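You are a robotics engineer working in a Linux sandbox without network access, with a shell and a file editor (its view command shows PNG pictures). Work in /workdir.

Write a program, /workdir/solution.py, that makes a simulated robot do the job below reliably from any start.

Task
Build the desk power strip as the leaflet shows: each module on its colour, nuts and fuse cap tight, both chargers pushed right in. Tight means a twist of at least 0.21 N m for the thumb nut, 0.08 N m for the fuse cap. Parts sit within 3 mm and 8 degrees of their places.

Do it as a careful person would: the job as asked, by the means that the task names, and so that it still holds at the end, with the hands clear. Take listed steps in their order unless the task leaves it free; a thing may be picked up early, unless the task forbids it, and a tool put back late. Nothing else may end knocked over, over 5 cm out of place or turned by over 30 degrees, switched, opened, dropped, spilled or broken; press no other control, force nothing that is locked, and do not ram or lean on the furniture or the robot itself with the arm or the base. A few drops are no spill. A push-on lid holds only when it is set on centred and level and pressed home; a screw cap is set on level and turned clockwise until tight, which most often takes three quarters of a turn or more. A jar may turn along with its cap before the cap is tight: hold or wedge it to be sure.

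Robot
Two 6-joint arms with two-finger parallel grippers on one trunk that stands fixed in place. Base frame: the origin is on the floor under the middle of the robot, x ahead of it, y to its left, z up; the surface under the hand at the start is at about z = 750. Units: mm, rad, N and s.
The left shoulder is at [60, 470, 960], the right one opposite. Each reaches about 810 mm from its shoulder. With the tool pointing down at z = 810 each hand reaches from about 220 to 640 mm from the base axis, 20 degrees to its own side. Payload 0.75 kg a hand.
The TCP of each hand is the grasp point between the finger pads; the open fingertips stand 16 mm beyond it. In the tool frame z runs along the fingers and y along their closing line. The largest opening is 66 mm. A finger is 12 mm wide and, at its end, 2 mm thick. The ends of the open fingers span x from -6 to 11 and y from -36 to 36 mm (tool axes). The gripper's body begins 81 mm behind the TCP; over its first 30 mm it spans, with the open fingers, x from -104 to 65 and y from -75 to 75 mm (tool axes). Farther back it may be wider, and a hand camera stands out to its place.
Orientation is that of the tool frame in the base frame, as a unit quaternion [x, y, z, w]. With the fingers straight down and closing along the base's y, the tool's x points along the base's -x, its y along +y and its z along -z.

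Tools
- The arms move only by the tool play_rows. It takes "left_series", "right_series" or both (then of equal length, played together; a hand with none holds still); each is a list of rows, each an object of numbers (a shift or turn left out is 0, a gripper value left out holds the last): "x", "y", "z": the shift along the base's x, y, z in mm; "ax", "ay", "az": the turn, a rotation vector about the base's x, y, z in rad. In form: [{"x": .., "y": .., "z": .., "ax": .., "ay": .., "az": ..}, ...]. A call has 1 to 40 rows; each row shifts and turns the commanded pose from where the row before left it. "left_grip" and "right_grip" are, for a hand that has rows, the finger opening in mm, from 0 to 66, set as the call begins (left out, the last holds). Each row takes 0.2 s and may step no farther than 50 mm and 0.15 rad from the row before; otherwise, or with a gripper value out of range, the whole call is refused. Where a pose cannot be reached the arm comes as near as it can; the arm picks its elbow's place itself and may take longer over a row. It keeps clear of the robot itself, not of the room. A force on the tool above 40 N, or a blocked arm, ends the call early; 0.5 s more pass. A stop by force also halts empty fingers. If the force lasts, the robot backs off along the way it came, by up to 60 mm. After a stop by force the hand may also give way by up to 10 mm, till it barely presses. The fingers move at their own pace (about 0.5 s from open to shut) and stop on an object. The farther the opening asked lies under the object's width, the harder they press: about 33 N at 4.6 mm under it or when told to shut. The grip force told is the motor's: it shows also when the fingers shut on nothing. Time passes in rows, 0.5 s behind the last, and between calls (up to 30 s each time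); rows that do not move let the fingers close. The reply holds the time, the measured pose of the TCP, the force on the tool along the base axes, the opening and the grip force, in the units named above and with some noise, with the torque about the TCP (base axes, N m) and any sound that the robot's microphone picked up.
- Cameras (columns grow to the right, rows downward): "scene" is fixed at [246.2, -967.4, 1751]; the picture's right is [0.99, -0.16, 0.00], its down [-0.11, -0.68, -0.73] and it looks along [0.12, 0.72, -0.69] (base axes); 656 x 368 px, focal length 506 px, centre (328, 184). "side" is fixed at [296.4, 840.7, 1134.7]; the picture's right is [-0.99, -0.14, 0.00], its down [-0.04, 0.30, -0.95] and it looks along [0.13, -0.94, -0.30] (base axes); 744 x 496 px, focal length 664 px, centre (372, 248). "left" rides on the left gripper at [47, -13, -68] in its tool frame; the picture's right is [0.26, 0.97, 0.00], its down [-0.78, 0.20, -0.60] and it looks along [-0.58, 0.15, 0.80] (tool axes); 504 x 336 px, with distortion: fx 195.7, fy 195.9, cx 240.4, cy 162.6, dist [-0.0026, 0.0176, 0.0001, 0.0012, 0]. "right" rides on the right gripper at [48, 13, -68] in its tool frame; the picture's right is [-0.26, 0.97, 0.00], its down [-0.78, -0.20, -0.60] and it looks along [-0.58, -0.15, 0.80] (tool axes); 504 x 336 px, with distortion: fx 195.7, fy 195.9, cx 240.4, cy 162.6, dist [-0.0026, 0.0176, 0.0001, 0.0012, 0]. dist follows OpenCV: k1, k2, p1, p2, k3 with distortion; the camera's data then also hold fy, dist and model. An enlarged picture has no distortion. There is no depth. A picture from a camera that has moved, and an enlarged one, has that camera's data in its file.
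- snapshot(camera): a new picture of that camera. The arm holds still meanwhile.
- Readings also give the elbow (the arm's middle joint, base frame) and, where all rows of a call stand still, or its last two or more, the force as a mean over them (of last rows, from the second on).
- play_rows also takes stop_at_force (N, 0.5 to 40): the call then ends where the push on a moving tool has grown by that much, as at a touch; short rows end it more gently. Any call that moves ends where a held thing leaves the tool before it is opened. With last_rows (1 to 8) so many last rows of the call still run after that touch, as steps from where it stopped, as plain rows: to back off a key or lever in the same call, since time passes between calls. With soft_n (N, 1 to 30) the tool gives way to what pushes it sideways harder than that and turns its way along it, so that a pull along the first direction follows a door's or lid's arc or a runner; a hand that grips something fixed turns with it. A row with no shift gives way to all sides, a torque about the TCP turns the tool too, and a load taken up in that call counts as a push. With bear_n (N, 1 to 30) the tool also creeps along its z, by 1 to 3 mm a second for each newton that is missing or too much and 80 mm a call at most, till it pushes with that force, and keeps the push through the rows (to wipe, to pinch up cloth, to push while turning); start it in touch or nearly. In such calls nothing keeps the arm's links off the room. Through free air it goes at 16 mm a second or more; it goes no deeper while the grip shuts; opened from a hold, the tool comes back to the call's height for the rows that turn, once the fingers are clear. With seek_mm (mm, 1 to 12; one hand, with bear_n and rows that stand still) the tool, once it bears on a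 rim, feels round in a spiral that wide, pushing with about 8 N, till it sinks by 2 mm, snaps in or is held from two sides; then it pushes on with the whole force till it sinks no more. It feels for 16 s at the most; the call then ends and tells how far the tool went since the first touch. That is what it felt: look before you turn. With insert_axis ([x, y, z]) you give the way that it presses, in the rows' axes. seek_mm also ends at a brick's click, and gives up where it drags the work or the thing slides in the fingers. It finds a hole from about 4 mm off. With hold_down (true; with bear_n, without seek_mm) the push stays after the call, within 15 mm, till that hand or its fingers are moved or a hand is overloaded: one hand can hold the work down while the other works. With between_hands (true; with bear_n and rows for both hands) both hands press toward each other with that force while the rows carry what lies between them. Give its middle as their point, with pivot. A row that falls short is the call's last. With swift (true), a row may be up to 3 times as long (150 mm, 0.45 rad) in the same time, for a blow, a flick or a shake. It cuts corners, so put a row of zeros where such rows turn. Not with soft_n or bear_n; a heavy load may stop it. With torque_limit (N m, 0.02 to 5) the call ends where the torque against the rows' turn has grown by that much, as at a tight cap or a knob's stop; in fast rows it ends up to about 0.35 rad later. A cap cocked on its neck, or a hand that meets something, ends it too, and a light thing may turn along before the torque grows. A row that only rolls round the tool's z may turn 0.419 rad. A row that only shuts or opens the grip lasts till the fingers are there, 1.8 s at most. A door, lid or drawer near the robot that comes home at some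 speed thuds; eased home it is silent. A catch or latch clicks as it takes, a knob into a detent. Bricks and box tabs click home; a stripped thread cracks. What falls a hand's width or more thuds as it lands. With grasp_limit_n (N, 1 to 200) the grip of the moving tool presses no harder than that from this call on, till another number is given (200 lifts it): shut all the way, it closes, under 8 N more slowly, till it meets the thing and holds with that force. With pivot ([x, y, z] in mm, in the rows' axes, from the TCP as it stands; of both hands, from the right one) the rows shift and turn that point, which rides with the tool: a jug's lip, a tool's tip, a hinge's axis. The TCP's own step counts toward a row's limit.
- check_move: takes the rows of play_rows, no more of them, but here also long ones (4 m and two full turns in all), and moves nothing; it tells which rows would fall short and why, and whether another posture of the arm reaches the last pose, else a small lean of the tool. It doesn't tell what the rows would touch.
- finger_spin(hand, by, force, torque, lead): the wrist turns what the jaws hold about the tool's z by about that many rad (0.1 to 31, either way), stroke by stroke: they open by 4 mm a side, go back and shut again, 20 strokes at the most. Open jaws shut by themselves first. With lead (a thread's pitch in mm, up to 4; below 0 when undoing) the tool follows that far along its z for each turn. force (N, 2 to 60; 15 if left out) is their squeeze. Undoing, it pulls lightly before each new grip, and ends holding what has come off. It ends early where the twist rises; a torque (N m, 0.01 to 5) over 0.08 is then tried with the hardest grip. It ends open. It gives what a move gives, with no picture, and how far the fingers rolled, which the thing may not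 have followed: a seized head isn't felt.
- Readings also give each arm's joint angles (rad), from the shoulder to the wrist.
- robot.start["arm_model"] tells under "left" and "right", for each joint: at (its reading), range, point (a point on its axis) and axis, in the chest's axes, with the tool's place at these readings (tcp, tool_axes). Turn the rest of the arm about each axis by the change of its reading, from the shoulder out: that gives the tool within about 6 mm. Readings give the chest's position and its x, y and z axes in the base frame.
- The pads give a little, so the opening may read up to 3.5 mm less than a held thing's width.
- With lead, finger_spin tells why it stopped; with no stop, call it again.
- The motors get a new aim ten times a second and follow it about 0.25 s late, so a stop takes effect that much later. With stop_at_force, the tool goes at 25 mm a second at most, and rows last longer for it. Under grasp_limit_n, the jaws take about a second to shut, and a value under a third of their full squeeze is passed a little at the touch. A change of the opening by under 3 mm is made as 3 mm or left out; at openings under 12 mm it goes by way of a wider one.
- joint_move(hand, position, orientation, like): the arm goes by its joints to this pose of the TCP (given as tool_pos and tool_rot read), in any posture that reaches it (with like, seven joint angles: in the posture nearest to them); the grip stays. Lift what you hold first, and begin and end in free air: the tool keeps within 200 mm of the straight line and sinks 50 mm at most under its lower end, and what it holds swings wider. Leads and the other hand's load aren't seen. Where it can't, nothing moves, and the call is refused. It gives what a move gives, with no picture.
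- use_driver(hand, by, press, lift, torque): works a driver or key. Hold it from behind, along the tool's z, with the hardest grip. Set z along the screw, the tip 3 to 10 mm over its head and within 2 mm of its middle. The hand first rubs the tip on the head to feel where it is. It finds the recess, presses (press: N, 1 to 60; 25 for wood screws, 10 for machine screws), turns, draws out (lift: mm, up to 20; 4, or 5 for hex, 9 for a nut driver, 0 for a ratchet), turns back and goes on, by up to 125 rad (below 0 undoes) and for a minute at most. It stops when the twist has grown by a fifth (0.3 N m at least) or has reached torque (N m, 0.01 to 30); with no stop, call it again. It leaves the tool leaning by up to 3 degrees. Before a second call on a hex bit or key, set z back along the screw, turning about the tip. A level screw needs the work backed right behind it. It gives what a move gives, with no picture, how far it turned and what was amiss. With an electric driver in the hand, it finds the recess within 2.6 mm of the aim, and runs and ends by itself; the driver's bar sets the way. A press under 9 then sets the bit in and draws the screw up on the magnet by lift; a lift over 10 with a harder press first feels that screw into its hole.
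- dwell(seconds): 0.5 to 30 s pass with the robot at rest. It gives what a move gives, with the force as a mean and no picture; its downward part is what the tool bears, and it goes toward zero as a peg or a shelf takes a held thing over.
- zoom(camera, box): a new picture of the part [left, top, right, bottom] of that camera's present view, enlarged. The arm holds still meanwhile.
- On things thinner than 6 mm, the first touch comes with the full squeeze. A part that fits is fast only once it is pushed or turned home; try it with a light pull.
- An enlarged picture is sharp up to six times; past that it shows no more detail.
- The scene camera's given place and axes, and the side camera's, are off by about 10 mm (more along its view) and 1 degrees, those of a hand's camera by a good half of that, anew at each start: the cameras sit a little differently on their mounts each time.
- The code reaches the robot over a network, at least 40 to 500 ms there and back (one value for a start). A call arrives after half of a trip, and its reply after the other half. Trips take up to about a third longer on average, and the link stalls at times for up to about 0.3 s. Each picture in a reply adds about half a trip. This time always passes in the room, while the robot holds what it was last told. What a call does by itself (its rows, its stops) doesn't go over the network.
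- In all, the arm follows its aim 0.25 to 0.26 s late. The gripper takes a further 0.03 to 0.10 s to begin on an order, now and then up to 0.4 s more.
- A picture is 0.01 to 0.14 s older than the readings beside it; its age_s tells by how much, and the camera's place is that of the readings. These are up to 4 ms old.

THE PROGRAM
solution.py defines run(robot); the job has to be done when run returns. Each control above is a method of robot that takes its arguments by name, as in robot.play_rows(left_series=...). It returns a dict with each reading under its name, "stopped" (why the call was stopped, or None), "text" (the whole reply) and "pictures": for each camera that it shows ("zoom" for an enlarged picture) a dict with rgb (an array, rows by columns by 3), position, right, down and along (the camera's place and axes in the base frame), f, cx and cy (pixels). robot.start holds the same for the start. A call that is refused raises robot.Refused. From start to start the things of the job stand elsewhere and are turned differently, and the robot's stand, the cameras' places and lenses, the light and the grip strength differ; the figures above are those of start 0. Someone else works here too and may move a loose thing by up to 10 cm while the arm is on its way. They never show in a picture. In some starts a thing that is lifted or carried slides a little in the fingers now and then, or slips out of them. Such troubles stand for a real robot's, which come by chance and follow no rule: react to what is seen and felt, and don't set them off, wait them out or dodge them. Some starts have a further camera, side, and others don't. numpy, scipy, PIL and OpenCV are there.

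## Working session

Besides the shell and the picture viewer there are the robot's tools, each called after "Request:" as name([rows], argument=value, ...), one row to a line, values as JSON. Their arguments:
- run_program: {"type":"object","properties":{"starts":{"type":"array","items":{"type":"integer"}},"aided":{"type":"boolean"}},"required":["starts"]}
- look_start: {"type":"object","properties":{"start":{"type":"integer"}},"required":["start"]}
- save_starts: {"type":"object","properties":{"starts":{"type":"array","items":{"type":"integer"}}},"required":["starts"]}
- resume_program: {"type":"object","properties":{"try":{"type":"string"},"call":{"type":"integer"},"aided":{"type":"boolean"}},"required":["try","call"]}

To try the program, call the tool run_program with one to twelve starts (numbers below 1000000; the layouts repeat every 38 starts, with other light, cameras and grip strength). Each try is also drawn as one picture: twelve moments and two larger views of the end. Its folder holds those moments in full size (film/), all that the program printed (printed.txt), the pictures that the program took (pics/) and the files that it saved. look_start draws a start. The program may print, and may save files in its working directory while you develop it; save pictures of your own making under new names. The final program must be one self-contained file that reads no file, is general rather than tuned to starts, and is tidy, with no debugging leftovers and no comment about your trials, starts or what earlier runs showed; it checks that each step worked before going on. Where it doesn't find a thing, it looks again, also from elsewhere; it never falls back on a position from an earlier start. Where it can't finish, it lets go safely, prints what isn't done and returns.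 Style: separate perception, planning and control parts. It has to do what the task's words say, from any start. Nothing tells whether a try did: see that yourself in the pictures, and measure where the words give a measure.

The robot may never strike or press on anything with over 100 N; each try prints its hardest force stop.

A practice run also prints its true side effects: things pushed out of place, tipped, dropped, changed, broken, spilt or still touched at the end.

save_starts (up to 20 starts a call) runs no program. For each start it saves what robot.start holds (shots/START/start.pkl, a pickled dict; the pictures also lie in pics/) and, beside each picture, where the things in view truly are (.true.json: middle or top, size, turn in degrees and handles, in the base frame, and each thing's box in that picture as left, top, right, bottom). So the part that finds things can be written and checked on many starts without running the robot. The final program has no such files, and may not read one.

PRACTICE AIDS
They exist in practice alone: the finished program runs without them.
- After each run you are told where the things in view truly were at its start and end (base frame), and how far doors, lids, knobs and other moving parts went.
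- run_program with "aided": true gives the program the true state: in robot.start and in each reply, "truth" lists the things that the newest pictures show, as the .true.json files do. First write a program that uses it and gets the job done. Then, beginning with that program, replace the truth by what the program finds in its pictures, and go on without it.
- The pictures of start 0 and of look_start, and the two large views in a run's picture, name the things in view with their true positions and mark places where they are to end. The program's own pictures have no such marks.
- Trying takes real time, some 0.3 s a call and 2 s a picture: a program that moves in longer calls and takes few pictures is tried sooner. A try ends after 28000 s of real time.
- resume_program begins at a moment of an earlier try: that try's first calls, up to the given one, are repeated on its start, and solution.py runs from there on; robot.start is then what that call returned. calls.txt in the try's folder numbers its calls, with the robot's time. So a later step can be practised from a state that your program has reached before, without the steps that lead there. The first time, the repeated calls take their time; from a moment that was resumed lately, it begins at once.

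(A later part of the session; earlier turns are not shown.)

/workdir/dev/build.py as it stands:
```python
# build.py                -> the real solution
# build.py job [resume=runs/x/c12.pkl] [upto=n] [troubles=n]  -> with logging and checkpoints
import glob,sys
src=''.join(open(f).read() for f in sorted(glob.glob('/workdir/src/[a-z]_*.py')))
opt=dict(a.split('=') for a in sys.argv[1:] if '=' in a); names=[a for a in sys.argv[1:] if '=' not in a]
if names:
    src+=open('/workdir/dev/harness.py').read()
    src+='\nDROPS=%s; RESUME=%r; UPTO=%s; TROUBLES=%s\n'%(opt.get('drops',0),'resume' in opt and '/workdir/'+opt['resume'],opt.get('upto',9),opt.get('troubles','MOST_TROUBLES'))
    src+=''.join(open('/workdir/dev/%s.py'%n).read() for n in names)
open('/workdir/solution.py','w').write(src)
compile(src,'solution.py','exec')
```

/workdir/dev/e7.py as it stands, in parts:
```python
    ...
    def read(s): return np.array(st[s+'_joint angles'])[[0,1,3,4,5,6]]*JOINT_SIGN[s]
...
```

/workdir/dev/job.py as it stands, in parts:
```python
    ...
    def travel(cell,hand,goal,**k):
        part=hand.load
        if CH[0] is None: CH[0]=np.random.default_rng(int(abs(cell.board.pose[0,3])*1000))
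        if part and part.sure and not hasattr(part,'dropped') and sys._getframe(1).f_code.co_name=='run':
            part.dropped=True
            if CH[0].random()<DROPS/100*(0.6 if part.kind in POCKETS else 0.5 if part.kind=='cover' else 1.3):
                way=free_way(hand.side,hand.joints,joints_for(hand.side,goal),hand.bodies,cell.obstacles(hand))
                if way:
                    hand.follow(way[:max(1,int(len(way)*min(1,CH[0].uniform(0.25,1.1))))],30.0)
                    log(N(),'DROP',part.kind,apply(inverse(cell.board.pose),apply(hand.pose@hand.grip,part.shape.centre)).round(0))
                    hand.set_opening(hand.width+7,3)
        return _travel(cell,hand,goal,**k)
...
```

```bash
cd /workdir; cat src/p_handle.py src/q_fit.py src/z_run.py
```

```text
# ======================================================================================
# Handling: picking a part up, laying it down, and passing it to the other hand.
# ======================================================================================

def pick(cell, hand, part, step):
    """Picks a part up, unless it turns out to lie so differently that a new plan is needed."""
    grasp, part.pose = step.grasp, step.pose
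    hand.set_opening(grasp.width + step.spare)
    cell.travel(hand, shifted(part.pose @ grasp.tool, HOVER * EZ))
    for height in (20, 8):
        sight_loose(cell, hand, part, grasp)
        moved = difference(part.pose @ grasp.tool, step.pose @ grasp.tool)
        if norm(moved[:3]) > 6 or norm(moved[3:]) > 0.15:
            hand.rise(25 - height)
            return
        hand.glide(shifted(part.pose @ grasp.tool, height * EZ), 10)
    stopped = hand.arrive(part.pose @ grasp.tool, 2.8)
    if part.kind == "fuse" and abs(part.pose[2, 2]) < 0.3 and not stopped:
        hand.press(3, 1)
    if stopped or difference(hand.pose, part.pose @ grasp.tool)[2] > 4 or not hand.shut_on(grasp.width):
        part.sure = False
        raise Trouble(f"the fingers missed the {part.kind}")
    hand.take_load(part, grasp.width)
    hand.glide(shifted(hand.pose, 14 * EZ), 7, touching=True)
    hand.rise(HOVER - 14)
    sight_load(cell, hand)


def let_go(hand, spare):
    """Opens the jaws round the load and lifts them off it."""
    part = hand.give_up_load()
    hand.set_opening(hand.width + spare, 3)
    hand.glide(shifted(hand.pose, 14 * EZ), 7)
    hand.rise(HOVER - 14)
    return part


def lay(cell, hand, step):
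    """Lays the load on the board."""
    cell.travel(hand, shifted(step.pose, 30 * EZ) @ inverse(hand.grip))
    sight_load(cell, hand)
    for height in (14, 5, -1.5):
        hand.glide(shifted(step.pose, height * EZ) @ inverse(hand.grip), 6, touching=height < 0)
    part = let_go(hand, step.spare)
    part.pose = pose(np.r_[part.pose[:2, 3], step.pose[2, 3]], step.pose[:3, :3])


def hand_over(cell, giver, step):
    """Passes the load to the other hand, which closes in on it by its own camera."""
    taker, part, grasp = cell.other(giver), giver.load, step.grasp
    taker.set_opening(grasp.width + step.spare)
    cell.travel(giver, step.pose @ inverse(giver.grip))
    sight_load(cell, giver)
    seen = giver.pose @ giver.grip
    cell.travel(taker, seen @ grasp.tool @ pose(-HOVER * EZ))
    for back in (22, 9, 0):
        view = cell.picture(taker.side, around(apply(seen, part.shape.centre), part.shape.radius + 15))
        fit = track(part.shape, seen, [view], (2, 2, 2, 0.03, 0.03, 0.03), 9, 0.0, axes=view.pose[:3, :3])
        if fit.support < SEEN:
            raise Trouble(f"the {taker.side} hand does not see the {part.kind} in the other")
        seen = unspun(part.kind, fit.pose, seen)
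        taker.arrive(seen @ grasp.tool @ pose(-back * EZ), 2.5 + back)
    giver.stand(1)
    if not taker.shut_on(grasp.width):
        raise Trouble(f"the {taker.side} hand missed the {part.kind}")
    giver.give_up_load().pose = seen
    taker.take_load(part, grasp.width)
    giver.set_opening(giver.width + step.spare, 3)
    giver.glide(giver.pose @ pose(-HOVER * EZ), 10)
    cell.park(giver)
    sight_load(cell, taker)


def set_down(cell, hand):
    """Puts down a load however it sits in the fingers."""
    part = hand.load
    things = cell.things(cell.board, part)
    cell.park(cell.other(hand))
    if part.kind == "cover":
        goals = [cell.board.pose @ pose(ON_BOARD["cover"]) @ spin @ inverse(hand.grip) for spin in symmetries("cover")]
    else:
        goals = [ahead_of(hand.side, spot) @ pose(12 * EZ, leaned(0, lean, 0))
                 for lean in (0, 25) for spot in free_spots(cell.board.pose, things)]
    hovers = [shifted(goal, HOVER * EZ) for goal in goals]
    cell.travel(hand, next((T for T in hovers if strain(hand.side, T) < np.inf), hovers[0]))
    hand.press(16, 2)
    let_go(hand, 12).sure = False


def come_free(cell):
    """After trouble: an empty hand opens, and both draw back from whatever they are near."""
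    for hand in sorted(cell.hands.values(), key=lambda hand: hand.load is not None):
        other = cell.other(hand)
        hand.stand(2)
        if not hand.load and hand.opening > 2 and hand.reading("grip_force") > 5:
            hand.set_opening(hand.opening + 9, 3)
        if clearance(hand.bodies(), other.bodies()) < 15:
            hand.glide(drawn_in(hand.side, hand.pose @ pose(-HOVER * EZ), 2.0), 10)
        if hand.lowest() < BOARD_Z + 98:
            hand.rise(BOARD_Z + 105 - hand.lowest())


# ======================================================================================
# Fitting: putting a part into its seat, and screwing it tight.
# ======================================================================================

class Insertion:
    """Takes a hand's load down into its seat. For a close fit the other hand watches from the side."""

    def __init__(self, cell, hand, step):
        self.cell, self.hand, self.part, self.spare = cell, hand, hand.load, step.spare
        self.fitting = FITTINGS[self.part.kind]
        self.frame = cell.housing.pose
        self.x = min(cell.free_seats(self.part.kind), key=lambda x: norm(apply(self.frame, x * EX) - step.pose[:3, 3]))
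        hand.grip = hand.grip @ inverse(step.pose) @ self.goal(self.fitting.left)
        self.long = self.part.kind == "cover"
        self.near = inverse(hand.grip)[0, 3] if self.long else self.x
        self.far = -math.copysign(STUD_X, self.near) if self.long else self.x
        self.witness = None

    def goal(self, height):
        return self.frame @ pose((self.x, 0, height))

    def place(self):
        """How far the part is off its seat's axis, and its height; the cover's at its worse end."""
        ends = np.outer((-STUD_X, STUD_X) if self.long else (0,), EX)
        offs = apply(inverse(self.goal(0)) @ self.hand.pose @ self.hand.grip, ends) - ends
        return np.linalg.norm(offs[:, :2], axis=1).max(), offs[:, 2].max()

    def go(self, height, pace=6.0):
        touching = height < self.fitting.entry
        if self.hand.glide(self.goal(height) @ inverse(self.hand.grip), pace, touching=touching) and not touching:
            raise Trouble(f"the {self.part.kind} met something over its seat")

    def mouth(self, x):
        return apply(self.frame, (x, 0, self.fitting.entry + 4))

    def post_witness(self):
        cell, hand, other = self.cell, self.hand, self.cell.other(self.hand)
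        down = arm_bodies(hand.side, joints_for(hand.side, self.goal(self.fitting.entry) @ inverse(hand.grip)), OPEN)
        wishes = [unit(self.frame[:3, 0] * np.sign(self.far) + 0.7 * EZ)] if self.long else all_round(28)
        screens = [body for body in cell.things(self.part) + down[:3]]
        if post(cell, other, self.mouth(self.far) + 4 * EZ, wishes, CLOSE, screens, down):
            self.witness = other

    def look(self):
        """Fits the strip and the load to new pictures, so that the one is known against the other."""
        cell, hand, mate = self.cell, self.hand, self.fitting.mate
        above = max(0.0, self.place()[1] - self.fitting.entry) / 2 * EZ
        beside = self.witness and cell.picture(self.witness.side, around(self.mouth(self.far) + above, 48))
        own = cell.picture(hand.side, around(self.mouth(self.near) + above, 110 if self.long else 58))
        self.frame, views = sight_strip(cell, own, self.near, None if self.long else mate), [own]
        if self.frame is None:
            cell.housing.sure = False
            raise Trouble("the housing is not where it was")
        cell.move_housing(self.frame)
        frame = sight_strip(cell, beside, self.far, mate, axes=beside.pose[:3, :3]) if beside else None
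        if frame is not None:
            beside.move(self.frame @ inverse(frame))
            views.append(beside)
        sight_load(cell, hand, views)

    def line_up(self):
        """Comes down step by step till the part stands just over its seat."""
        for height in self.fitting.entry + np.array([16, 9, 4]):
            self.look()
            if self.place()[0] > 5:
                self.go(max(self.place()[1], height))
            if self.place()[1] > height + 2.5:
                self.go(height)

    def entered(self):
        off, height = self.place()
        return (off < 4.5 or self.long) and height < self.fitting.entry - 3.5

    def rub_in(self):
        """Slides the cover to and fro on the tips of the studs, so that these find their holes."""
        beats = np.arange(1, 39) * math.tau / 39
        shifts = 3.0 * np.sin(beats / 2)[:, None] ** 0.5 * np.c_[np.cos(2 * beats), np.sin(2 * beats), 0 * beats]
        self.hand.sway(self.mouth(-self.far), shifts, np.outer(0.022 * np.sin(3 * beats), EZ))
        self.go(self.fitting.entry - 8, 3.0)

    def feel_in(self, force):
        self.hand.press(4, force, seek_mm=3.5)

    def plug_in(self):
        """Pushes a charger in, ever harder, till it snaps home."""
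        for force in (9, 15, 22):
            self.feel_in(force)
            if "snap" in self.cell.link.heard or not self.entered():
                break
        if self.entered():
            self.hand.press(6, force + 3)
        return "snap" in self.cell.link.heard

    def enter(self):
        """Lowers the part into its seat, feeling for the way if need be. Tells whether it is down."""
        fitting, self.cell.link.heard = self.fitting, ""
        for depth in (2, 8):
            self.go(fitting.entry - depth, 3.0)
        if self.part.kind == "charger":
            return self.plug_in()
        for _ in range(2 * self.long):
            if not self.entered():
                self.rub_in()
        if not self.entered() and not self.long:
            self.feel_in(5)
        if not self.entered():
            return False
        self.go(fitting.left - (0 if self.long else 2.5), 4.0)
        self.look()
        if self.place()[1] > fitting.left + 3.5 and not self.long:
            self.feel_in(5)
        return self.place()[1] < fitting.left + (8 if self.long else 3.5)

    def run(self):
        cell, hand, part, fitting = self.cell, self.hand, self.part, self.fitting
        cell.travel(hand, self.goal(fitting.left + HOVER) @ inverse(hand.grip))
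        if fitting.mate:
            self.post_witness()
        for _ in range(3):
            self.line_up()
            if self.enter():
                break
            hand.rise(fitting.entry + 24 - self.place()[1])
        else:
            raise Trouble(f"the {part.kind} does not go into its seat")
        let_go(hand, self.spare)
        cell.settle(part, self.x, fitting.left)
        off = sight_fitted(cell, cell.picture(hand.side, around(self.mouth(self.near), 110 if self.long else 55)), part)
        part.sure = off is not None and abs(off[2]) < 3


SINKING = np.array([0, 0.6, 0, 0, 0, 0])


class Screwing:
    """Turns a part that sits on its thread till it is tight, while the other hand holds the strip down."""

    def __init__(self, cell, part):
        self.cell, self.part, self.thread = cell, part, THREADS[part.kind]
        self.stroke = best_stroke(part, cell.room() + cell.things(part))
        if self.stroke is None:
            raise Trouble(f"no hand can turn the {part.kind}")
        self.hand, self.grasp = cell.hands[self.stroke.side], self.stroke.grasp
        self.axis, self.twists = part.pose, None

    def tool(self, spin):
        return self.axis @ turn(EZ * spin) @ self.grasp.tool

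    def spin(self):
        """How far round the hand stands."""
        middle = (self.stroke.first + self.stroke.last) / 2
        return middle + wrap(yaw_of(inverse(self.axis) @ self.hand.pose @ inverse(self.grasp.tool)) - middle)

    def sweep(self, end, pitch=0.0, **options):
        """Turns the hand about the part's axis to this spin, sinking with the thread."""
        start = self.spin()
        spins = np.linspace(start, end, math.ceil(abs(end - start) / 0.1) + 2)[1:]
        way = [joints_for(self.hand.side, shifted(self.tool(spin), EZ * (spin - start) * pitch / math.tau)) for spin in spins]
        stopped = self.hand.follow(way, touching=pitch > 0, **options)
        self.sink((start - self.spin()) * pitch / math.tau)
        return stopped

    def sink(self, by):
        by = min(by, self.part.seat[2] - FITTINGS[self.part.kind].rest)
        self.part.seat = self.part.seat - by * EZ
        self.axis = shifted(self.axis, -by * EZ)

    def hold_down(self):
        cell, holder = self.cell, self.cell.other(self.hand)
        swept = [body for spin in np.linspace(self.stroke.first, self.stroke.last, 9) for lift in (0, HOVER)
                 for body in arm_bodies(self.hand.side, joints_for(self.hand.side, shifted(self.tool(spin), lift * EZ)), OPEN)]
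        bars = [x for x in (-112, -56, 0, 56, 112) if abs(x - self.part.seat[0]) > 240]
        points = [apply(cell.housing.pose, (x, 0, HOUSING_TOP + COVER_THICKNESS)) for x in bars]
        goal = pressing_pose(holder.side, points, cell.room() + cell.things() + swept)
        if goal is None:
            cell.park(holder)
            return
        cell.park(self.hand)
        holder.set_opening(0)
        cell.travel(holder, shifted(goal, 30 * EZ))
        for height in (12, 3):
            holder.glide(shifted(goal, height * EZ), 8)
        holder.press(6, 9, hold_down=True)

    def look(self):
        """Finds the part's axis anew."""
        cell, part = self.cell, self.part
        view = cell.picture(self.hand.side, around(apply(self.axis, part.shape.centre), 55))
        off = sight_fitted(cell, view, part, 3.0)
        if off is None:
            part.sure = False
            raise Trouble(f"the {part.kind} is not to be seen on its thread")
        self.axis = cell.housing.pose @ pose(part.seat + off * (1, 1, 0.4))

    def twist(self):
        tool_z = self.hand.pose[:3, 2]
        return float(self.hand.reading("wrist_torque") @ tool_z / tool_z[2])

    def cinch(self):
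        """Turns on in small steps and notes the twist after each, till the part is tight or runs freely."""
        while self.spin() > self.stroke.last + 0.1 and not self.is_tight():
            self.sweep(self.spin() - 0.13, self.thread.pitch)
            self.twists.append(self.twist())
            if len(self.twists) > 4 and max(self.twists[-4:]) < 0.55 * self.thread.tight + 0.02:
                self.twists = None
                return

    def is_tight(self):
        """Tight is a steady twist at the aim, or one well over the task's at which the pads keep slipping."""
        twists, (_, tight, aim) = self.twists or [0.0], self.thread
        return (min(twists[-2:]) > aim and len(twists) > 1 or twists[-1] > aim + 0.25
                or len(twists) > 20 and np.percentile(twists[-16:], 80) > tight + 0.07)

    def grip(self, spin):
        self.hand.arrive(self.tool(spin), 2.5)
        if not self.hand.shut_on(self.grasp.width):
            raise Trouble(f"the fingers missed the {self.part.kind}")

    def release(self):
        self.hand.follow([self.hand.joints], touching=True)
        self.hand.set_opening(self.grasp.width + STROKE_SPARE)

    def turn_once(self):
        """One stroke from the grip to the release: a quick one, or a careful one once the part has come snug."""
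        self.grip(self.stroke.first)
        if self.twists is not None:
            self.cinch()
        elif (self.sweep(self.stroke.last, self.thread.pitch, bearing=SINKING, torque_limit=0.1)
              or self.twist() > 0.75 * self.thread.aim):
            self.twists = []
        turned = self.stroke.first - self.spin()
        self.release()
        return max(turned, 1.0)

    def back_off(self):
        """One stroke the other way, so that a jammed part can find its thread again."""
        self.sweep(self.stroke.last)
        self.grip(self.stroke.last)
        self.sweep(self.stroke.first, self.thread.pitch)
        self.release()

    def check(self):
        """Looks from the side whether the tight part has come right down."""
        part, rest = self.part, FITTINGS[self.part.kind].rest
        off = sight_from_side(self.cell, part, 22, 3.0)
        if off is None:
            self.cell.unseat(part)
            raise Trouble(f"the {part.kind} is not on its thread")
        part.jammed = part.seat[2] + off[2] > rest + 2.2
        part.tight = not part.jammed
        self.cell.settle(part, part.seat[0], rest if part.tight else part.seat[2] + off[2])
        if part.jammed:
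            raise Trouble(f"the {part.kind} is stuck short of its seat")

    def run(self):
        cell, hand, part, stroke = self.cell, self.hand, self.part, self.stroke
        self.hold_down()
        hand.set_opening(self.grasp.width + STROKE_SPARE)
        cell.travel(hand, drawn_in(hand.side, shifted(self.tool(stroke.first), HOVER * EZ), 2.0))
        self.look()
        hand.glide(shifted(self.tool(stroke.first), 12 * EZ), 10)
        if part.jammed:
            self.back_off()
        turned = looked = self.turn_once()
        while not self.is_tight():
            if turned > 14 * math.tau:
                raise Trouble(f"the {part.kind} does not come tight")
            self.sweep(stroke.first)
            if turned > looked + 14:
                self.look()
                looked = turned
            turned += self.turn_once()
        hand.rise()
        cell.other(hand).rise()
        self.check()


# ======================================================================================
# The job.
# ======================================================================================

LEAFLET_STEPS = (tuple(POCKETS), ("cover",), ("nut",), ("fuse",), ("cap",), ("charger",))
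MOST_TROUBLES = 14


def is_done(part):
    return part.seat is not None and part.sure and (part.tight or part.kind not in THREADS)


def due(cell):
    """The first of the leaflet's steps that isn't done and the parts that it lacks, or None."""
    for kinds in LEAFLET_STEPS:
        parts = [part for part in cell.parts if part.kind in kinds and not is_done(part)]
        if parts:
            return kinds, parts
    return None


def plan_for(cell, part, margins):
    hand = cell.holder(part)
    things = cell.things(cell.board, part)
    held = hand and (hand.side, Grasp(inverse(hand.grip), hand.width))
    return Route(part, held, cell.seat_poses(part.kind), laying_places(part.kind, cell.board.pose, things),
                 things + [cell.board.body] + cell.room(), margins).plan()


def next_move(cell, parts):
    """The first of the parts for which there is a way to a seat, and the first step of that way."""
    for margins, part in itertools.product(MARGINS, parts):
        steps = part.sure and plan_for(cell, part, margins)
        if steps:
            return part, steps[0]
    parts[0].sure = False
    raise Trouble(f"the hands find no way to take the {parts[0].kind} to its seat")


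def advance(cell, parts):
    """Does the next thing that it takes to fit these parts."""
    carrier = next((hand for hand in cell.hands.values() if hand.load), None)
    if carrier and not carrier.load.sure:
        return set_down(cell, carrier)
    if not cell.housing.sure:
        return relocate_long(cell, cell.housing)
    for part in cell.parts:
        if part.fallen:
            part.fallen = False
            return locate(cell, part)
    for part in parts:
        if part.seat is not None:
            return Screwing(cell, part).run() if part.sure else confirm(cell, part)
    if carrier and carrier.load not in parts:
        return set_down(cell, carrier)
    parts = [carrier.load] if carrier else parts
    if not parts[0].sure:
        return locate(cell, parts[0])
    part, step = next_move(cell, parts)
    hand = cell.hands[step.side]
    if step.action == "pass":
        return hand_over(cell, cell.other(hand), step)
    cell.park(cell.other(hand))
    if step.action == "pick":
        return pick(cell, hand, part, step)
    if step.action == "lay":
        return lay(cell, hand, step)
    return Insertion(cell, hand, step).run()


def recover(cell):
    for _ in range(3):
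        try:
            return come_free(cell)
        except Trouble as trouble:
            print(f"While coming free: {trouble}.")


def take_heed(cell, parts, again):
    """After trouble: another part goes first, a load is taken anew if it goes on, and a bare fuse is checked."""
    cell.parts.remove(parts[0])
    cell.parts.append(parts[0])
    for part in cell.parts:
        if part.fallen:
            cell.let_fall(part)
        bare = part.kind == "fuse" and parts[0].kind == "cap" and parts[0].seat is None
        if bare or again and cell.holder(part):
            part.sure = False


def build(cell):
    """Works through the leaflet's steps, trying again after trouble."""
    troubles, moves, troubled = collections.Counter(), collections.Counter(), False
    while step := due(cell):
        kinds, parts = step
        moves[kinds] += 1
        if troubles[kinds] > MOST_TROUBLES or moves[kinds] > 50 + 12 * len(kinds):
            raise Trouble(f"the {parts[0].kind} could not be fitted")
        try:
            advance(cell, parts)
            troubled = False
        except Trouble as trouble:
            print(f"Trying again: {trouble}.")
            troubles[kinds] += 1
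            take_heed(cell, parts, troubled)
            troubled = True
            recover(cell)


def wind_up(cell):
    """Puts down whatever is still held and takes the hands out of the way."""
    recover(cell)
    for hand in sorted(cell.hands.values(), key=lambda hand: hand.load is not None):
        try:
            if hand.load:
                set_down(cell, hand)
            cell.park(hand)
        except Trouble as trouble:
            print(f"While winding up: {trouble}.")


def run(robot):
    cell = Cell(robot)
    try:
        take_stock(cell, survey(cell))
        build(cell)
    except Trouble as trouble:
        print(f"Giving up: {trouble}.")
    wind_up(cell)
    left = [part.kind for part in cell.parts if not is_done(part)] if cell.parts else KIT
    print(f"Not done: {', '.join(left)}." if left else "The power strip is built.")
```

```bash
cd /workdir; cat src/i_plan.py src/k_hand.py; sleep 120; cat /tmp/t22a.txt /tmp/t22b.txt
```

```text
# ======================================================================================
# Planning: grasps, and the way of a part through the hands to its seat.
# ======================================================================================

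# A grasp is the tool's pose in the part's frame, the part's width between the pads, and a cost if it is poor.
Grasp = collections.namedtuple("Grasp", "tool width cost", defaults=[0.0])
PAD, AXIAL_PAD, TIP_PAD = np.array([3.3, 0, 11.0]), np.array([0, 0, 11.0]), np.array([3.3, 0, 14.2])
FROM_ABOVE = (0, 10, -10, 20, -20, 30, -30, 38, -38, 46, -46, 54, -54)
FROM_SIDE = (90, -90, 75, -75, 105, -105, 120, -120)
FROM_BELOW = (180, 160, 200, 135, 225)
HOVER, OPEN = 45.0, 66.0


def grasps(point, closing, width, leans, pad=PAD, cost=0.0):
    """Grasps at a point of a part, leaned about the closing line by these angles from its top.

    From above, the fingertips reach equally far down at every lean.
    """
    found = []
    for lean in np.radians(leans):
        approach = rot(closing * lean) @ -EZ
        rotation = np.c_[cross(closing, approach), closing, approach]
        rise = 5.4 * abs(math.sin(lean)) + 5 * (math.cos(lean) - 1) if abs(lean) < 60 * DEG else 0
        found.append(Grasp(pose(point + rise * EZ - rotation @ pad, rotation), width, cost))
    return found


def module_grasps(kind):
    """From above; by the base; by the rim of the base; and, if the face is flat, between the face and the underside."""
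    found = grasps(29 * EZ, EX, 35, FROM_ABOVE) + grasps(29 * EZ, EY, 38, FROM_ABOVE)
    for closing, width in ((EX, 42), (EY, 45)):
        found += grasps(10 * EZ, closing, width, FROM_SIDE + FROM_BELOW)
        found += grasps(10 * EZ + 14 * cross(closing, EZ), closing, width, (75, 90, 105), cost=1.2)
    if kind not in ("fuse module", "switch module"):
        found += [grasp._replace(tool=pose(MODULE_TOP / 2 * EZ, about_z(yaw * DEG) @ ON_EDGE) @ grasp.tool)
                  for yaw in (0, 90) for grasp in grasps(10 * EZ, EY, MODULE_TOP, (0, 20, -20, 40, -40), cost=0.8)]
    return found


GRASPS = {
    **{kind: module_grasps(kind) for kind in POCKETS},
    "cover": [grasp for x in (-112, -56, 56, 112) for grasp in grasps((x, 0, 7.8), EX, 19, FROM_ABOVE[:11])],
    "nut": grasps(11 * EZ, EY, 28, FROM_ABOVE + FROM_SIDE, AXIAL_PAD) + grasps(8.5 * EZ, EY, 28, FROM_BELOW, AXIAL_PAD),
    "fuse": (grasps(26 * EZ, EY, 6.3, FROM_ABOVE) + grasps(7 * EZ, EY, 6.3, FROM_SIDE[:6], TIP_PAD)
             + grasps(7 * EZ, EY, 6.3, (120, -120, 135, -135), TIP_PAD, 0.5)),
    "cap": (grasps(28 * EZ, EY, 26, FROM_ABOVE, AXIAL_PAD) + grasps(10 * EZ, EY, 26, FROM_SIDE)
            + grasps(8 * EZ, EY, 26, FROM_BELOW, AXIAL_PAD)),
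    "charger": [grasp for closing, width in ((EY, 36), (EX, 26))
                for grasp in grasps(43 * EZ, closing, width, FROM_ABOVE) + grasps(26 * EZ, closing, width, FROM_SIDE)]
    + grasps(25 * EZ, EX, 26, FROM_BELOW)
    + [grasp for z, out, sign in itertools.product((22, 34, 46), (0, 9.5), (-1, 1))
       for grasp in grasps((sign * out, 0, z), EY, 36, sign * np.array((75, 90, 105)), cost=0.3 + out / 10)]}
LEAN_COSTS = {"nut": 5.0, "fuse": 4.0, "cap": 5.0, "charger": 3.0}
LAYING_COST, PASSING_COST = 1.5, 2.5


def symmetries(kind, step=15):
    """The turns that leave a part as it was."""
    turns = [turn(EZ * angle * DEG) for angle in range(0, 360, step if kind in ROUND else 180)]
    middle = pose(SHAPES[kind].centre)
    ends = [np.eye(4), middle @ turn(EY * math.pi) @ inverse(middle)] if kind == "fuse" else [np.eye(4)]
    return np.array([end @ spin for end in ends for spin in turns])


def free_spots(board, things):
    """Free spots on the board's near side, those in its middle first."""
    spots = []
    for x, y in sorted(itertools.product(range(-240, 241, 20), range(-130, -29, 20)),
                       key=lambda spot: abs(spot[0]) + 0.8 * abs(spot[1] + 105)):
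        spot = apply(board, (x, y, 10))
        if (len(spots) < 6 and all(norm(spot - other) > 55 for other in spots)
                and all(shape.gap(apply(inverse(T), [spot]), 52) >= 52 for shape, T in things)):
            spots.append(spot)
    return spots


def laying_places(kind, board, things):
    """Poses in which a part can be laid on the board."""
    rests = RESTS[kind][:{"cover": 0, "nut": 2}.get(kind, 3)]
    rotations = [board[:3, :3] @ about_z(yaw * DEG) @ rest for rest in rests
                 for yaw in ([0] if kind in ROUND and abs(rest[2, 2]) > 0.9 else range(0, 360, 30))]
    return [resting(kind, rotation, spot, BOARD_Z) for spot in free_spots(board, things) for rotation in rotations]


def meeting_place(shape, giver, given, taken, spare, obstacles):
    """The cost and the pose of a part in which it can go from one hand's grasp to the other's, or None."""
    taker, back = OTHER[giver], pose(-HOVER * EZ)
    for giver_back, taker_back in ((0, 0), (0, 20), (20, 0)):
        if clearance(gripper_bodies(giver, given.tool @ pose(-giver_back * EZ), given.width + spare),
                     gripper_bodies(taker, taken.tool @ pose(-taker_back * EZ), taken.width + spare), 4.0) < 3.0:
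            return None
    a, b = given.tool[:3, 2], taken.tool[:3, 2]
    across = unit(a - b)
    down = unit(a + b) if norm(a + b) > 0.1 else unit(cross(given.tool[:3, 1], across))
    in_part = pose(shape.centre, np.c_[across, down, cross(across, down)])
    inward = -OUTWARD[giver] * EY
    level = np.c_[inward, -EZ, cross(inward, -EZ)]
    places = np.array([pose((x, 0, z), rot((slope, 0, yaw)) @ about_y(spin * DEG) @ level)
                       for x in (330, 400, 470) for z in (880, 930, 980) for spin in range(0, 360, 15)
                       for slope in (0, -0.4, 0.4) for yaw in (0, -0.4, 0.4)]) @ inverse(in_part)
    costs = (places[:, 2, 3] - 880) / 400
    for side, grasp in ((giver, given), (taker, taken)):
        costs = costs + (strain(side, places @ grasp.tool, 20) + strain(side, places @ grasp.tool @ back, 20)) / 4
    for k in np.argsort(costs)[:min(25, np.isfinite(costs).sum())]:
        arms = [arm_bodies(side, joints_for(side, places[k] @ grasp.tool), grasp.width + spare)
                for side, grasp in ((giver, given), (taker, taken))]
        if clearance(arms[0] + arms[1], obstacles) > 18 and clearance(arms[0][2:], arms[1][2:]) > 8:
            return costs[k], places[k]
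    return None


# What to do next: "pick", "lay", "pass" or "seat"; by which hand (for "pass", the taker) and with
# which grasp; the part's pose meanwhile; and how much wider than the part the jaws may open.
Step = collections.namedtuple("Step", "action side grasp pose spare")

# The margins of a plan, the widest first: the jaws' spare opening, the room left round the
# fingers, the reach kept in hand, and the greatest lean of the tool.
Margins = collections.namedtuple("Margins", "spare room reach lean")
MARGINS = (Margins(13.0, 1.3, 3.0, 56 * DEG), Margins(6.0, 0.6, 3.0, 56 * DEG),
           Margins(9.0, 0.3, -5.0, 64 * DEG), Margins(5.0, -1.6, -9.0, 72 * DEG))


class Route:
    """The cheapest chain of picks, layings-down and hand-overs that takes a part to one of its seats.

    The graph's nodes are places of the part and holds of a hand on it. Reach is known for all
    links at the outset; whether the hands find room is tried only along the cheapest chain.
    """

    def __init__(self, part, held, seats, layings, obstacles, margins):
        """held is the side and the grasp that hold the part now, if any; that hold needs less of the margins."""
        self.part, self.obstacles, self.margins, self.held = part, obstacles, margins, held and held[1]
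        self.holds = [(side, grasp) for side in SIDES for grasp in GRASPS[part.kind]] + ([held] if held else [])
        self.places = np.array([part.pose] + seats + layings)
        self.turns = symmetries(part.kind)
        self.first_hold, self.ends = len(self.places), np.arange(1, 1 + len(seats))
        size = self.first_hold + len(self.holds)
        self.start = size - 1 if held else 0
        self.options = np.stack([self._hold_costs(side, grasp) for side, grasp in self.holds], 1)
        self.costs = np.full((size, size), np.inf)
        self.costs[:self.first_hold, self.first_hold:] = self.options.min(2)
        self.costs[self.first_hold:, :self.first_hold] = self.options.min(2).T
        self.costs[self.first_hold:, self.first_hold:] = self._passing_costs()
        self.costs[self.ends] = self.costs[:, 0] = self.costs[:, self.start] = np.inf
        self.steps = {}

    def _hold_costs(self, side, grasp):
        """The cost of this hold at each place, for each of the part's symmetries."""
        tools = self.places[:, None] @ self.turns @ grasp.tool
        lean = np.arccos(np.clip(-tools[..., 2, 2], -1, 1))
        weights = np.full((len(self.places), 1), 1.8)
        weights[self.ends] = LEAN_COSTS.get(self.part.kind, 1.8)
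        costs = np.where(lean < self.margins.lean, 0.01 + grasp.cost + weights * lean ** 2, np.inf)
        costs[self.ends[-1] + 1:] += LAYING_COST / 2
        upright, reach = np.isfinite(costs), self.margins.reach - 4 * (grasp is self.held)
        for lift in (0, HOVER):
            costs[upright] += strain(side, pose(lift * EZ) @ tools[upright], reach) / 2
        return costs

    def _passing_costs(self):
        approaches = np.array([grasp.tool[:3, 2] for _, grasp in self.holds])
        turned = approaches @ symmetries(self.part.kind, 90)[:, :3, :3].transpose(0, 2, 1)
        opposed = (approaches @ turned.transpose(0, 2, 1)).min(0) < math.cos(74 * DEG)
        left = np.array([side == "left" for side, _ in self.holds])
        return np.where(opposed & (left[:, None] != left) & (self.part.kind != "cover"), PASSING_COST, np.inf)

    def _try_hold(self, place, hold, action):
        side, grasp = self.holds[hold]
        costs = self.options[place, hold]
        spare, room = min(self.margins.spare, 8.0 if action == "seat" else OPEN), self.margins.room
        lowest, room = (3.5, min(room, -0.5)) if grasp is self.held else (0, room)
        for k in np.argsort(costs)[:min(8, np.isfinite(costs).sum())]:
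            T = self.places[place] @ self.turns[k]
            if all(clearance(gripper_bodies(side, shifted(T @ grasp.tool, lift * EZ), grasp.width + spare),
                             self.obstacles, 3.0) > room for lift in (lowest, 15, 30)):
                return costs[k], Step(action, side, grasp, T, spare)
        return np.inf, None

    def _try_passing(self, first, second):
        (giver, given), (taker, grasp) = self.holds[first], self.holds[second]
        best, spare = (np.inf, None), self.margins.spare
        for T in symmetries(self.part.kind, 90):
            taken = Grasp(T @ grasp.tool, grasp.width)
            if angle_between(given.tool[:3, 2], taken.tool[:3, 2]) > 74 * DEG:
                found = meeting_place(self.part.shape, giver, given, taken, spare, self.obstacles)
                if found and PASSING_COST + found[0] / 4 < best[0]:
                    best = PASSING_COST + found[0] / 4, Step("pass", taker, taken, found[1], spare)
        return best

    def _try(self, a, b):
        if a < self.first_hold:
            return self._try_hold(a, b - self.first_hold, "pick")
        if b < self.first_hold:
            return self._try_hold(b, a - self.first_hold, "seat" if b in self.ends else "lay")
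        return self._try_passing(a - self.first_hold, b - self.first_hold)

    def plan(self):
        """The steps of the cheapest chain, or None if there is no chain."""
        for _ in range(400):
            totals, before = dijkstra(self.costs, indices=self.start, return_predecessors=True)
            chain = [self.ends[totals[self.ends].argmin()]]
            if totals[chain[0]] == np.inf:
                break
            while chain[0] != self.start:
                chain.insert(0, before[chain[0]])
            links = list(zip(chain, chain[1:]))
            untried = [link for link in links if link not in self.steps]
            if not untried:
                return [self.steps[link] for link in links]
            link = min(untried, key=min)
            self.costs[link], self.steps[link] = self._try(*link)
        return None


# ======================================================================================
# Control: one arm, moved by its true pose.
# ======================================================================================

class Trouble(Exception):
    """A step did not work."""


class Link:
    """The robot and its latest readings."""

    def __init__(self, robot):
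        self.robot = robot
        self.readings, self.heard = dict(robot.start), ""

    def call(self, name, **arguments):
        try:
            reply = getattr(self.robot, name)(**arguments)
        except self.robot.Refused as refusal:
            raise Trouble(f"{name} was refused: {refusal}") from refusal
        self.readings.update((key, value) for key, value in reply.items() if key != "pictures")
        self.heard += reply["text"].partition("heard:")[2].partition("\n")[0]
        return reply


def steps_through(poses):
    return [difference(b, a) for a, b in zip(poses, poses[1:])]


class Hand:
    """An arm. Its soft joints rest off their aim by a sag, give or take the slack of their friction.

    The aim tells where in their slack the joints stand; the command is the sum of the rows played.
    """

    SAG = np.array([0.0, -2.25, -3.0, -9.0, -4.0, 0.0]) * 1e-3
    SLACK = np.array([1.8, 1.8, 6.8, 1.8, 2.6, 3.2]) * 1e-3
    LOADED_SLACK = np.array([0.0, 1.6, 0.0, 3.0, 1.0, 0.0]) * 1e-3

    def __init__(self, side, link, rig):
        self.side, self.link, self.rig = side, link, rig
        self.load, self.grip, self.width = None, None, None
        self.aim = self.command = self.resting_aim()

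    def reading(self, name):
        return self.link.readings[f"{self.side}_{name}"]

    @property
    def read_joints(self):
        return joints_for(self.side, tool_reading(self.link.readings, self.side))

    @read_joints.setter
    def read_joints(self, q):
        T = forward(self.side, q)
        self.link.readings[self.side + "_tool_pos"] = T[:3, 3]
        self.link.readings[self.side + "_tool_rot"] = Rotation.from_matrix(T[:3, :3]).as_quat()

    @property
    def joints(self):
        return self.read_joints + self.rig.zeros(self.side)

    @property
    def pose(self):
        return forward(self.side, self.joints)

    @property
    def opening(self):
        return self.reading("opening")

    def bodies(self, q=None):
        """The arm and its load at these joint angles, or as they stand."""
        q = self.joints if q is None else q
        load = [(self.load.shape, forward(self.side, q) @ self.grip)] if self.load else []
        return arm_bodies(self.side, q, self.opening) + load

    def looseness(self, q):
        """The sag and the slack of the joints at these angles."""
        torques = weight_torques(self.side, q)
        return self.SAG * torques, self.SLACK + self.LOADED_SLACK * np.abs(torques)

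    def resting_aim(self):
        return self.read_joints + self.looseness(self.joints)[0]

    def steps(self, way, pace, bearing):
        """The steps of the command that take the joints along the way, each pulled through its slack."""
        last = self.joints
        if bearing is None:
            bearing = np.clip((self.aim - self.resting_aim()) / self.looseness(last)[1], -1, 1)
        aims = [self.aim]
        for q in way:
            bearing, last = np.clip(bearing + (q - last) / 0.003, -1, 1), q
            sag, slack = self.looseness(q)
            aims.append(q - self.rig.zeros(self.side) + sag + bearing * slack)
        commands = np.array(aims) + self.command - self.aim
        commands[1:, 2] = np.maximum(commands[1:, 2], ELBOW_BEND + 0.15)
        steps = np.array(steps_through([forward(self.side, command) for command in commands]))
        lengths = np.maximum(np.linalg.norm(steps[:, :3], axis=1) / pace, np.linalg.norm(steps[:, 3:], axis=1) / 0.12)
        marks = np.r_[0, np.cumsum(lengths + 1e-9)]
        count = math.ceil(marks[-1])
        shares = np.arange(1, count + 1) / count
        if count > 3:
            count = math.ceil(1.2 * count)
            shares = np.interp(np.arange(1, count + 1) / count, (0, 0.15, 0.85, 1), (0, 0.08, 0.92, 1))
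        commands = np.array([np.interp(np.r_[0, shares] * marks[-1], marks, column) for column in commands.T]).T
        return steps_through([forward(self.side, command) for command in commands])

    def play(self, steps, **options):
        """One call of the robot. Returns why it stopped early, if it did; raises Trouble where the load has gone."""
        rows = [dict(zip(("x", "y", "z", "ax", "ay", "az"), map(float, step))) for step in steps]
        stopped = self.link.call("play_rows", **{self.side + "_series": rows}, **options)["stopped"]
        goal = functools.reduce(nudged, steps, forward(self.side, self.command))
        if "bear_n" in options:
            self.aim = self.command = joints_for(self.side, pose(self.reading("tool_pos"), goal[:3, :3]))
        elif stopped:
            self.aim = self.command = self.resting_aim()
        else:
            command = joints_for(self.side, goal)
            self.aim, self.command = self.aim + command - self.command, command
        if self.load and ("left the tool" in (stopped or "") or not self.pinches(self.width)):
            part = self.give_up_load()
            part.sure, part.fallen = False, True
            raise Trouble(f"the {part.kind} has left the {self.side} hand")
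        return stopped

    def follow(self, way, pace=30.0, touching=False, bearing=None, **options):
        """Moves the joints along the way. Returns why the robot stopped early, if it did."""
        start, steps = self.joints, self.steps(way, pace, bearing)
        for first in range(0, len(steps), 40):
            if stopped := self.play(steps[first:first + 40], **options):
                return stopped
        if not touching:
            self.correct_aim(way[-1] - (way[-2] if len(way) > 1 else start), way[-1] - start)
        return None

    def correct_aim(self, last_step, whole_way):
        """In free air, a joint that was driven far rests at the end of its slack, and any within it."""
        middle, slack = self.resting_aim(), self.looseness(self.joints)[1]
        driven = (np.abs(last_step) > 0.006) & (last_step * whole_way > 0)
        self.aim = np.where(driven, middle + np.sign(last_step) * slack,
                            np.clip(self.aim, middle - slack, middle + slack))
        if np.abs(whole_way[:3]).max() > 0.25:
            self.command = self.command + 0.08 * (self.aim - self.command)

    def glide(self, goal, pace=15.0, **options):
        """Moves the tool straight to the goal."""
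        return self.follow([joints_for(self.side, T) for T in between(self.pose, goal)], pace, **options)

    def arrive(self, goal, within):
        """Glides to the goal, and once more if the tool comes to rest too far from it."""
        for _ in range(3):
            stopped = self.glide(goal, 6)
            if stopped or norm(difference(goal, self.pose)[:3]) < within:
                break
        return stopped

    def rise(self, by=HOVER):
        """Lifts the tool by so much, with a second go if it sticks."""
        goal = drawn_in(self.side, shifted(self.pose, by * EZ), 2.0)
        self.glide(goal)
        if goal[2, 3] - self.pose[2, 3] > 8:
            self.glide(goal)

    def lowest(self):
        """The height of the lowest point of the hand and its load."""
        return min(apply(T, shape.skin)[:, 2].min() for shape, T in self.bodies())

    def stand(self, rows, **options):
        self.play(np.zeros((rows, 6)), **options)

    def press(self, rows, force, **options):
        """Lets the robot press the tool straight down."""
        self.stand(rows, bear_n=force, insert_axis=[0, 0, -1], **options)

    def sway(self, point, shifts, turns):
        """Takes the command through these shifts and turns about a point, and back to where it was."""
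        start = forward(self.side, self.command)
        pivot = point - self.pose[:3, 3] + start[:3, 3]
        poses = [shifted(swung(start, pivot, turned), shift) for shift, turned in zip(shifts, turns)]
        self.play(steps_through([start, *poses, start]))

    def set_opening(self, opening, rows=2):
        self.stand(rows, **{self.side + "_grip": float(np.clip(opening, 0, OPEN))})

    def pinches(self, width):
        return width - 4.5 < self.opening < width + 2.0

    def shut_on(self, width):
        """Shuts the jaws and tells whether they hold something of that width."""
        self.set_opening(0, 3)
        if self.opening > width + 2.0 or self.reading("grip_force") < 10:
            self.stand(3)
        return self.pinches(width)

    def take_load(self, part, width):
        self.load, self.grip, self.width = part, inverse(self.pose) @ part.pose, width

    def give_up_load(self):
        part, self.load = self.load, None
        part.pose = self.pose @ self.grip
        return part
stood 0.52 1 19s True []
stood 0.49 2 56s True ['charger e1 False']
stood 0.58 3 23s True ['network module e3 False', 'nut e5 False']
stood 0.52 5 10s True ['charging module e1 False']
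stood 0.65 12 13s True ['network module e3 False', 'charger e2 False']
stood 0.68 19 39s True ['charger e2 False', 'charger e2 False']
stood 0.62 20 19s True ['switch module e4 False', 'network module e5 False', 'cap e7 False', 'charger e5 False']
stood 0.69 27 13s True ['charger e3 False']
stood 0.32 29 19s True ['socket module e2 False', 'fuse e1 False']
stood 0.81 31 22s True ['charger e12 False']
stood 0.29 36 11s True ['fuse e1 False']
```

```bash
cd /workdir; export OMP_NUM_THREADS=1; cat /tmp/t22a.txt /tmp/t22b.txt | tail -14 | cut -c1-200 | grep -E " (16|17|37) "; sed -i 's/hand.bodies,cell.obstacles(hand))$/hand.bodies,cell.obstacles(hand),cell.detour(hand,goal))/' dev/job.py; grep -n "free_way" dev/job.py; cat src/j_stance.py; python3 dev/build.py job; python3 -c "import ast;ast.parse(open('/workdir/solution.py').read())"
```

```text
stood 0.64 37 13s True ['charger e4 False']
91:                way=free_way(hand.side,hand.joints,joints_for(hand.side,goal),hand.bodies,cell.obstacles(hand),cell.detour(hand,goal))


# ======================================================================================
# Planning: where a hand stands to look, to turn a screw part, and to hold the strip down.
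# ======================================================================================

DOWN = np.diag([-1.0, 1.0, -1.0])
SIGHT_MARK = np.array([12.0, 0.0, 22.0])
FINGERTIP = np.array([3.3, 0.0, 16.0])


def leaned(roll, lean, sideways):
    """The tool's rotation: down, rolled, then leaned ahead and to the side by so many degrees."""
    return rot((sideways * DEG, -lean * DEG, 0)) @ about_z(roll * DEG) @ DOWN


ATTITUDES = np.array([pose(rotation=leaned(roll, lean, sideways)) for roll in range(-150, 181, 30)
                      for lean in (-30, -15, 0, 15, 30, 45, 60) for sideways in (-50, -33, -16, 0, 16, 33, 50)])


def ahead_of(side, point):
    """The frame at a point whose x leads level away from the shoulder."""
    return flat_pose(*point, math.atan2(*(point - SHOULDER[side])[1::-1]))


def watching(mount, distance):
    """The shift of the tool off a target that its camera is to see just beyond the fingertips."""
    eye = mount[:3, 3]
    return pose(-eye - distance * unit(SIGHT_MARK - eye))


def vantage(side, mount, point, wishes, distances, obstacles, screens):
    """A pose from which the hand's camera sees a point past the screens, nearly from a wished direction."""
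    tools = np.concatenate([ahead_of(side, point) @ ATTITUDES @ watching(mount, far) for far in distances])
    eyes = (tools @ mount)[:, :3, 3]
    astray = np.arccos(np.clip(unit(eyes - point) @ np.transpose(wishes), -1, 1)).min(1)
    costs = 4 * astray ** 2 + np.linalg.norm(eyes - point, axis=1) / 300 + 0.3 * strain(side, tools, 15)
    ball, best = around(point, 7.0), (np.inf, None)
    for k in np.argsort(costs)[:min(250, np.isfinite(costs).sum())]:
        if costs[k] >= best[0]:
            break
        hidden = np.zeros(len(ball), bool)
        for shape, T in screens:
            hidden |= shape.hides(apply(inverse(T), ball), apply(inverse(T), eyes[k]), 0.0)
        cost = costs[k] + 4 * hidden.mean()
        if cost < best[0] and clearance(arm_bodies(side, joints_for(side, tools[k]), OPEN), obstacles, 25.0) > 20:
            best = cost, tools[k]
    return best[1]


# A hand's grasp on a screw part, and the spins of that grasp at which a stroke begins and ends.
Stroke = collections.namedtuple("Stroke", "side grasp first last")
STROKE_SPARE = 10.0


def best_stroke(part, obstacles):
    """The longest clockwise stroke with the least lean that a hand can make on a part, or None."""
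    step, best = 5 * DEG, (0.0, None)
    spins = np.array([turn(-EZ * k * step) for k in range(72)])
    for side, grasp in itertools.product(SIDES, GRASPS[part.kind][:9]):
        tools = part.pose @ spins @ grasp.tool
        fine = np.isfinite(strain(side, tools, 3) + strain(side, pose(20 * EZ) @ tools))
        weight = 1 / (1 + ((math.pi - tilt_of(grasp.tool)) / 0.25) ** 2)
        if fine.sum() * weight > best[0]:
            for k in np.flatnonzero(fine):
                fine[k] = clearance(gripper_bodies(side, tools[k], grasp.width + STROKE_SPARE), obstacles, 4.0) > 2
            for first in np.flatnonzero(fine & ~np.roll(fine, 1)):
                count = min(np.roll(fine, -first).argmin() - 2, 62)
                if count * weight > best[0]:
                    best = count * weight, Stroke(side, grasp, -(first + 0.5) * step, -(first + 0.5 + count) * step)
    return best[1]


def pressing_pose(side, points, obstacles):
    """The pose in which a shut hand best presses down on one of the points, or None."""
    tools = np.concatenate([ahead_of(side, point) @ ATTITUDES for point in points]) @ pose(-FINGERTIP)
    lean = np.arccos(np.clip(-tools[:, 2, 2], -1, 1))
    costs = np.where(lean < 40 * DEG, 6 * lean ** 2 + strain(side, tools, 8) + strain(side, pose(HOVER * EZ) @ tools), np.inf)
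    for k in np.argsort(costs)[:min(150, np.isfinite(costs).sum())]:
        if clearance(arm_bodies(side, joints_for(side, shifted(tools[k], 8 * EZ)), 0.0), obstacles, 6.0) > 4:
            return tools[k]
    return None
```

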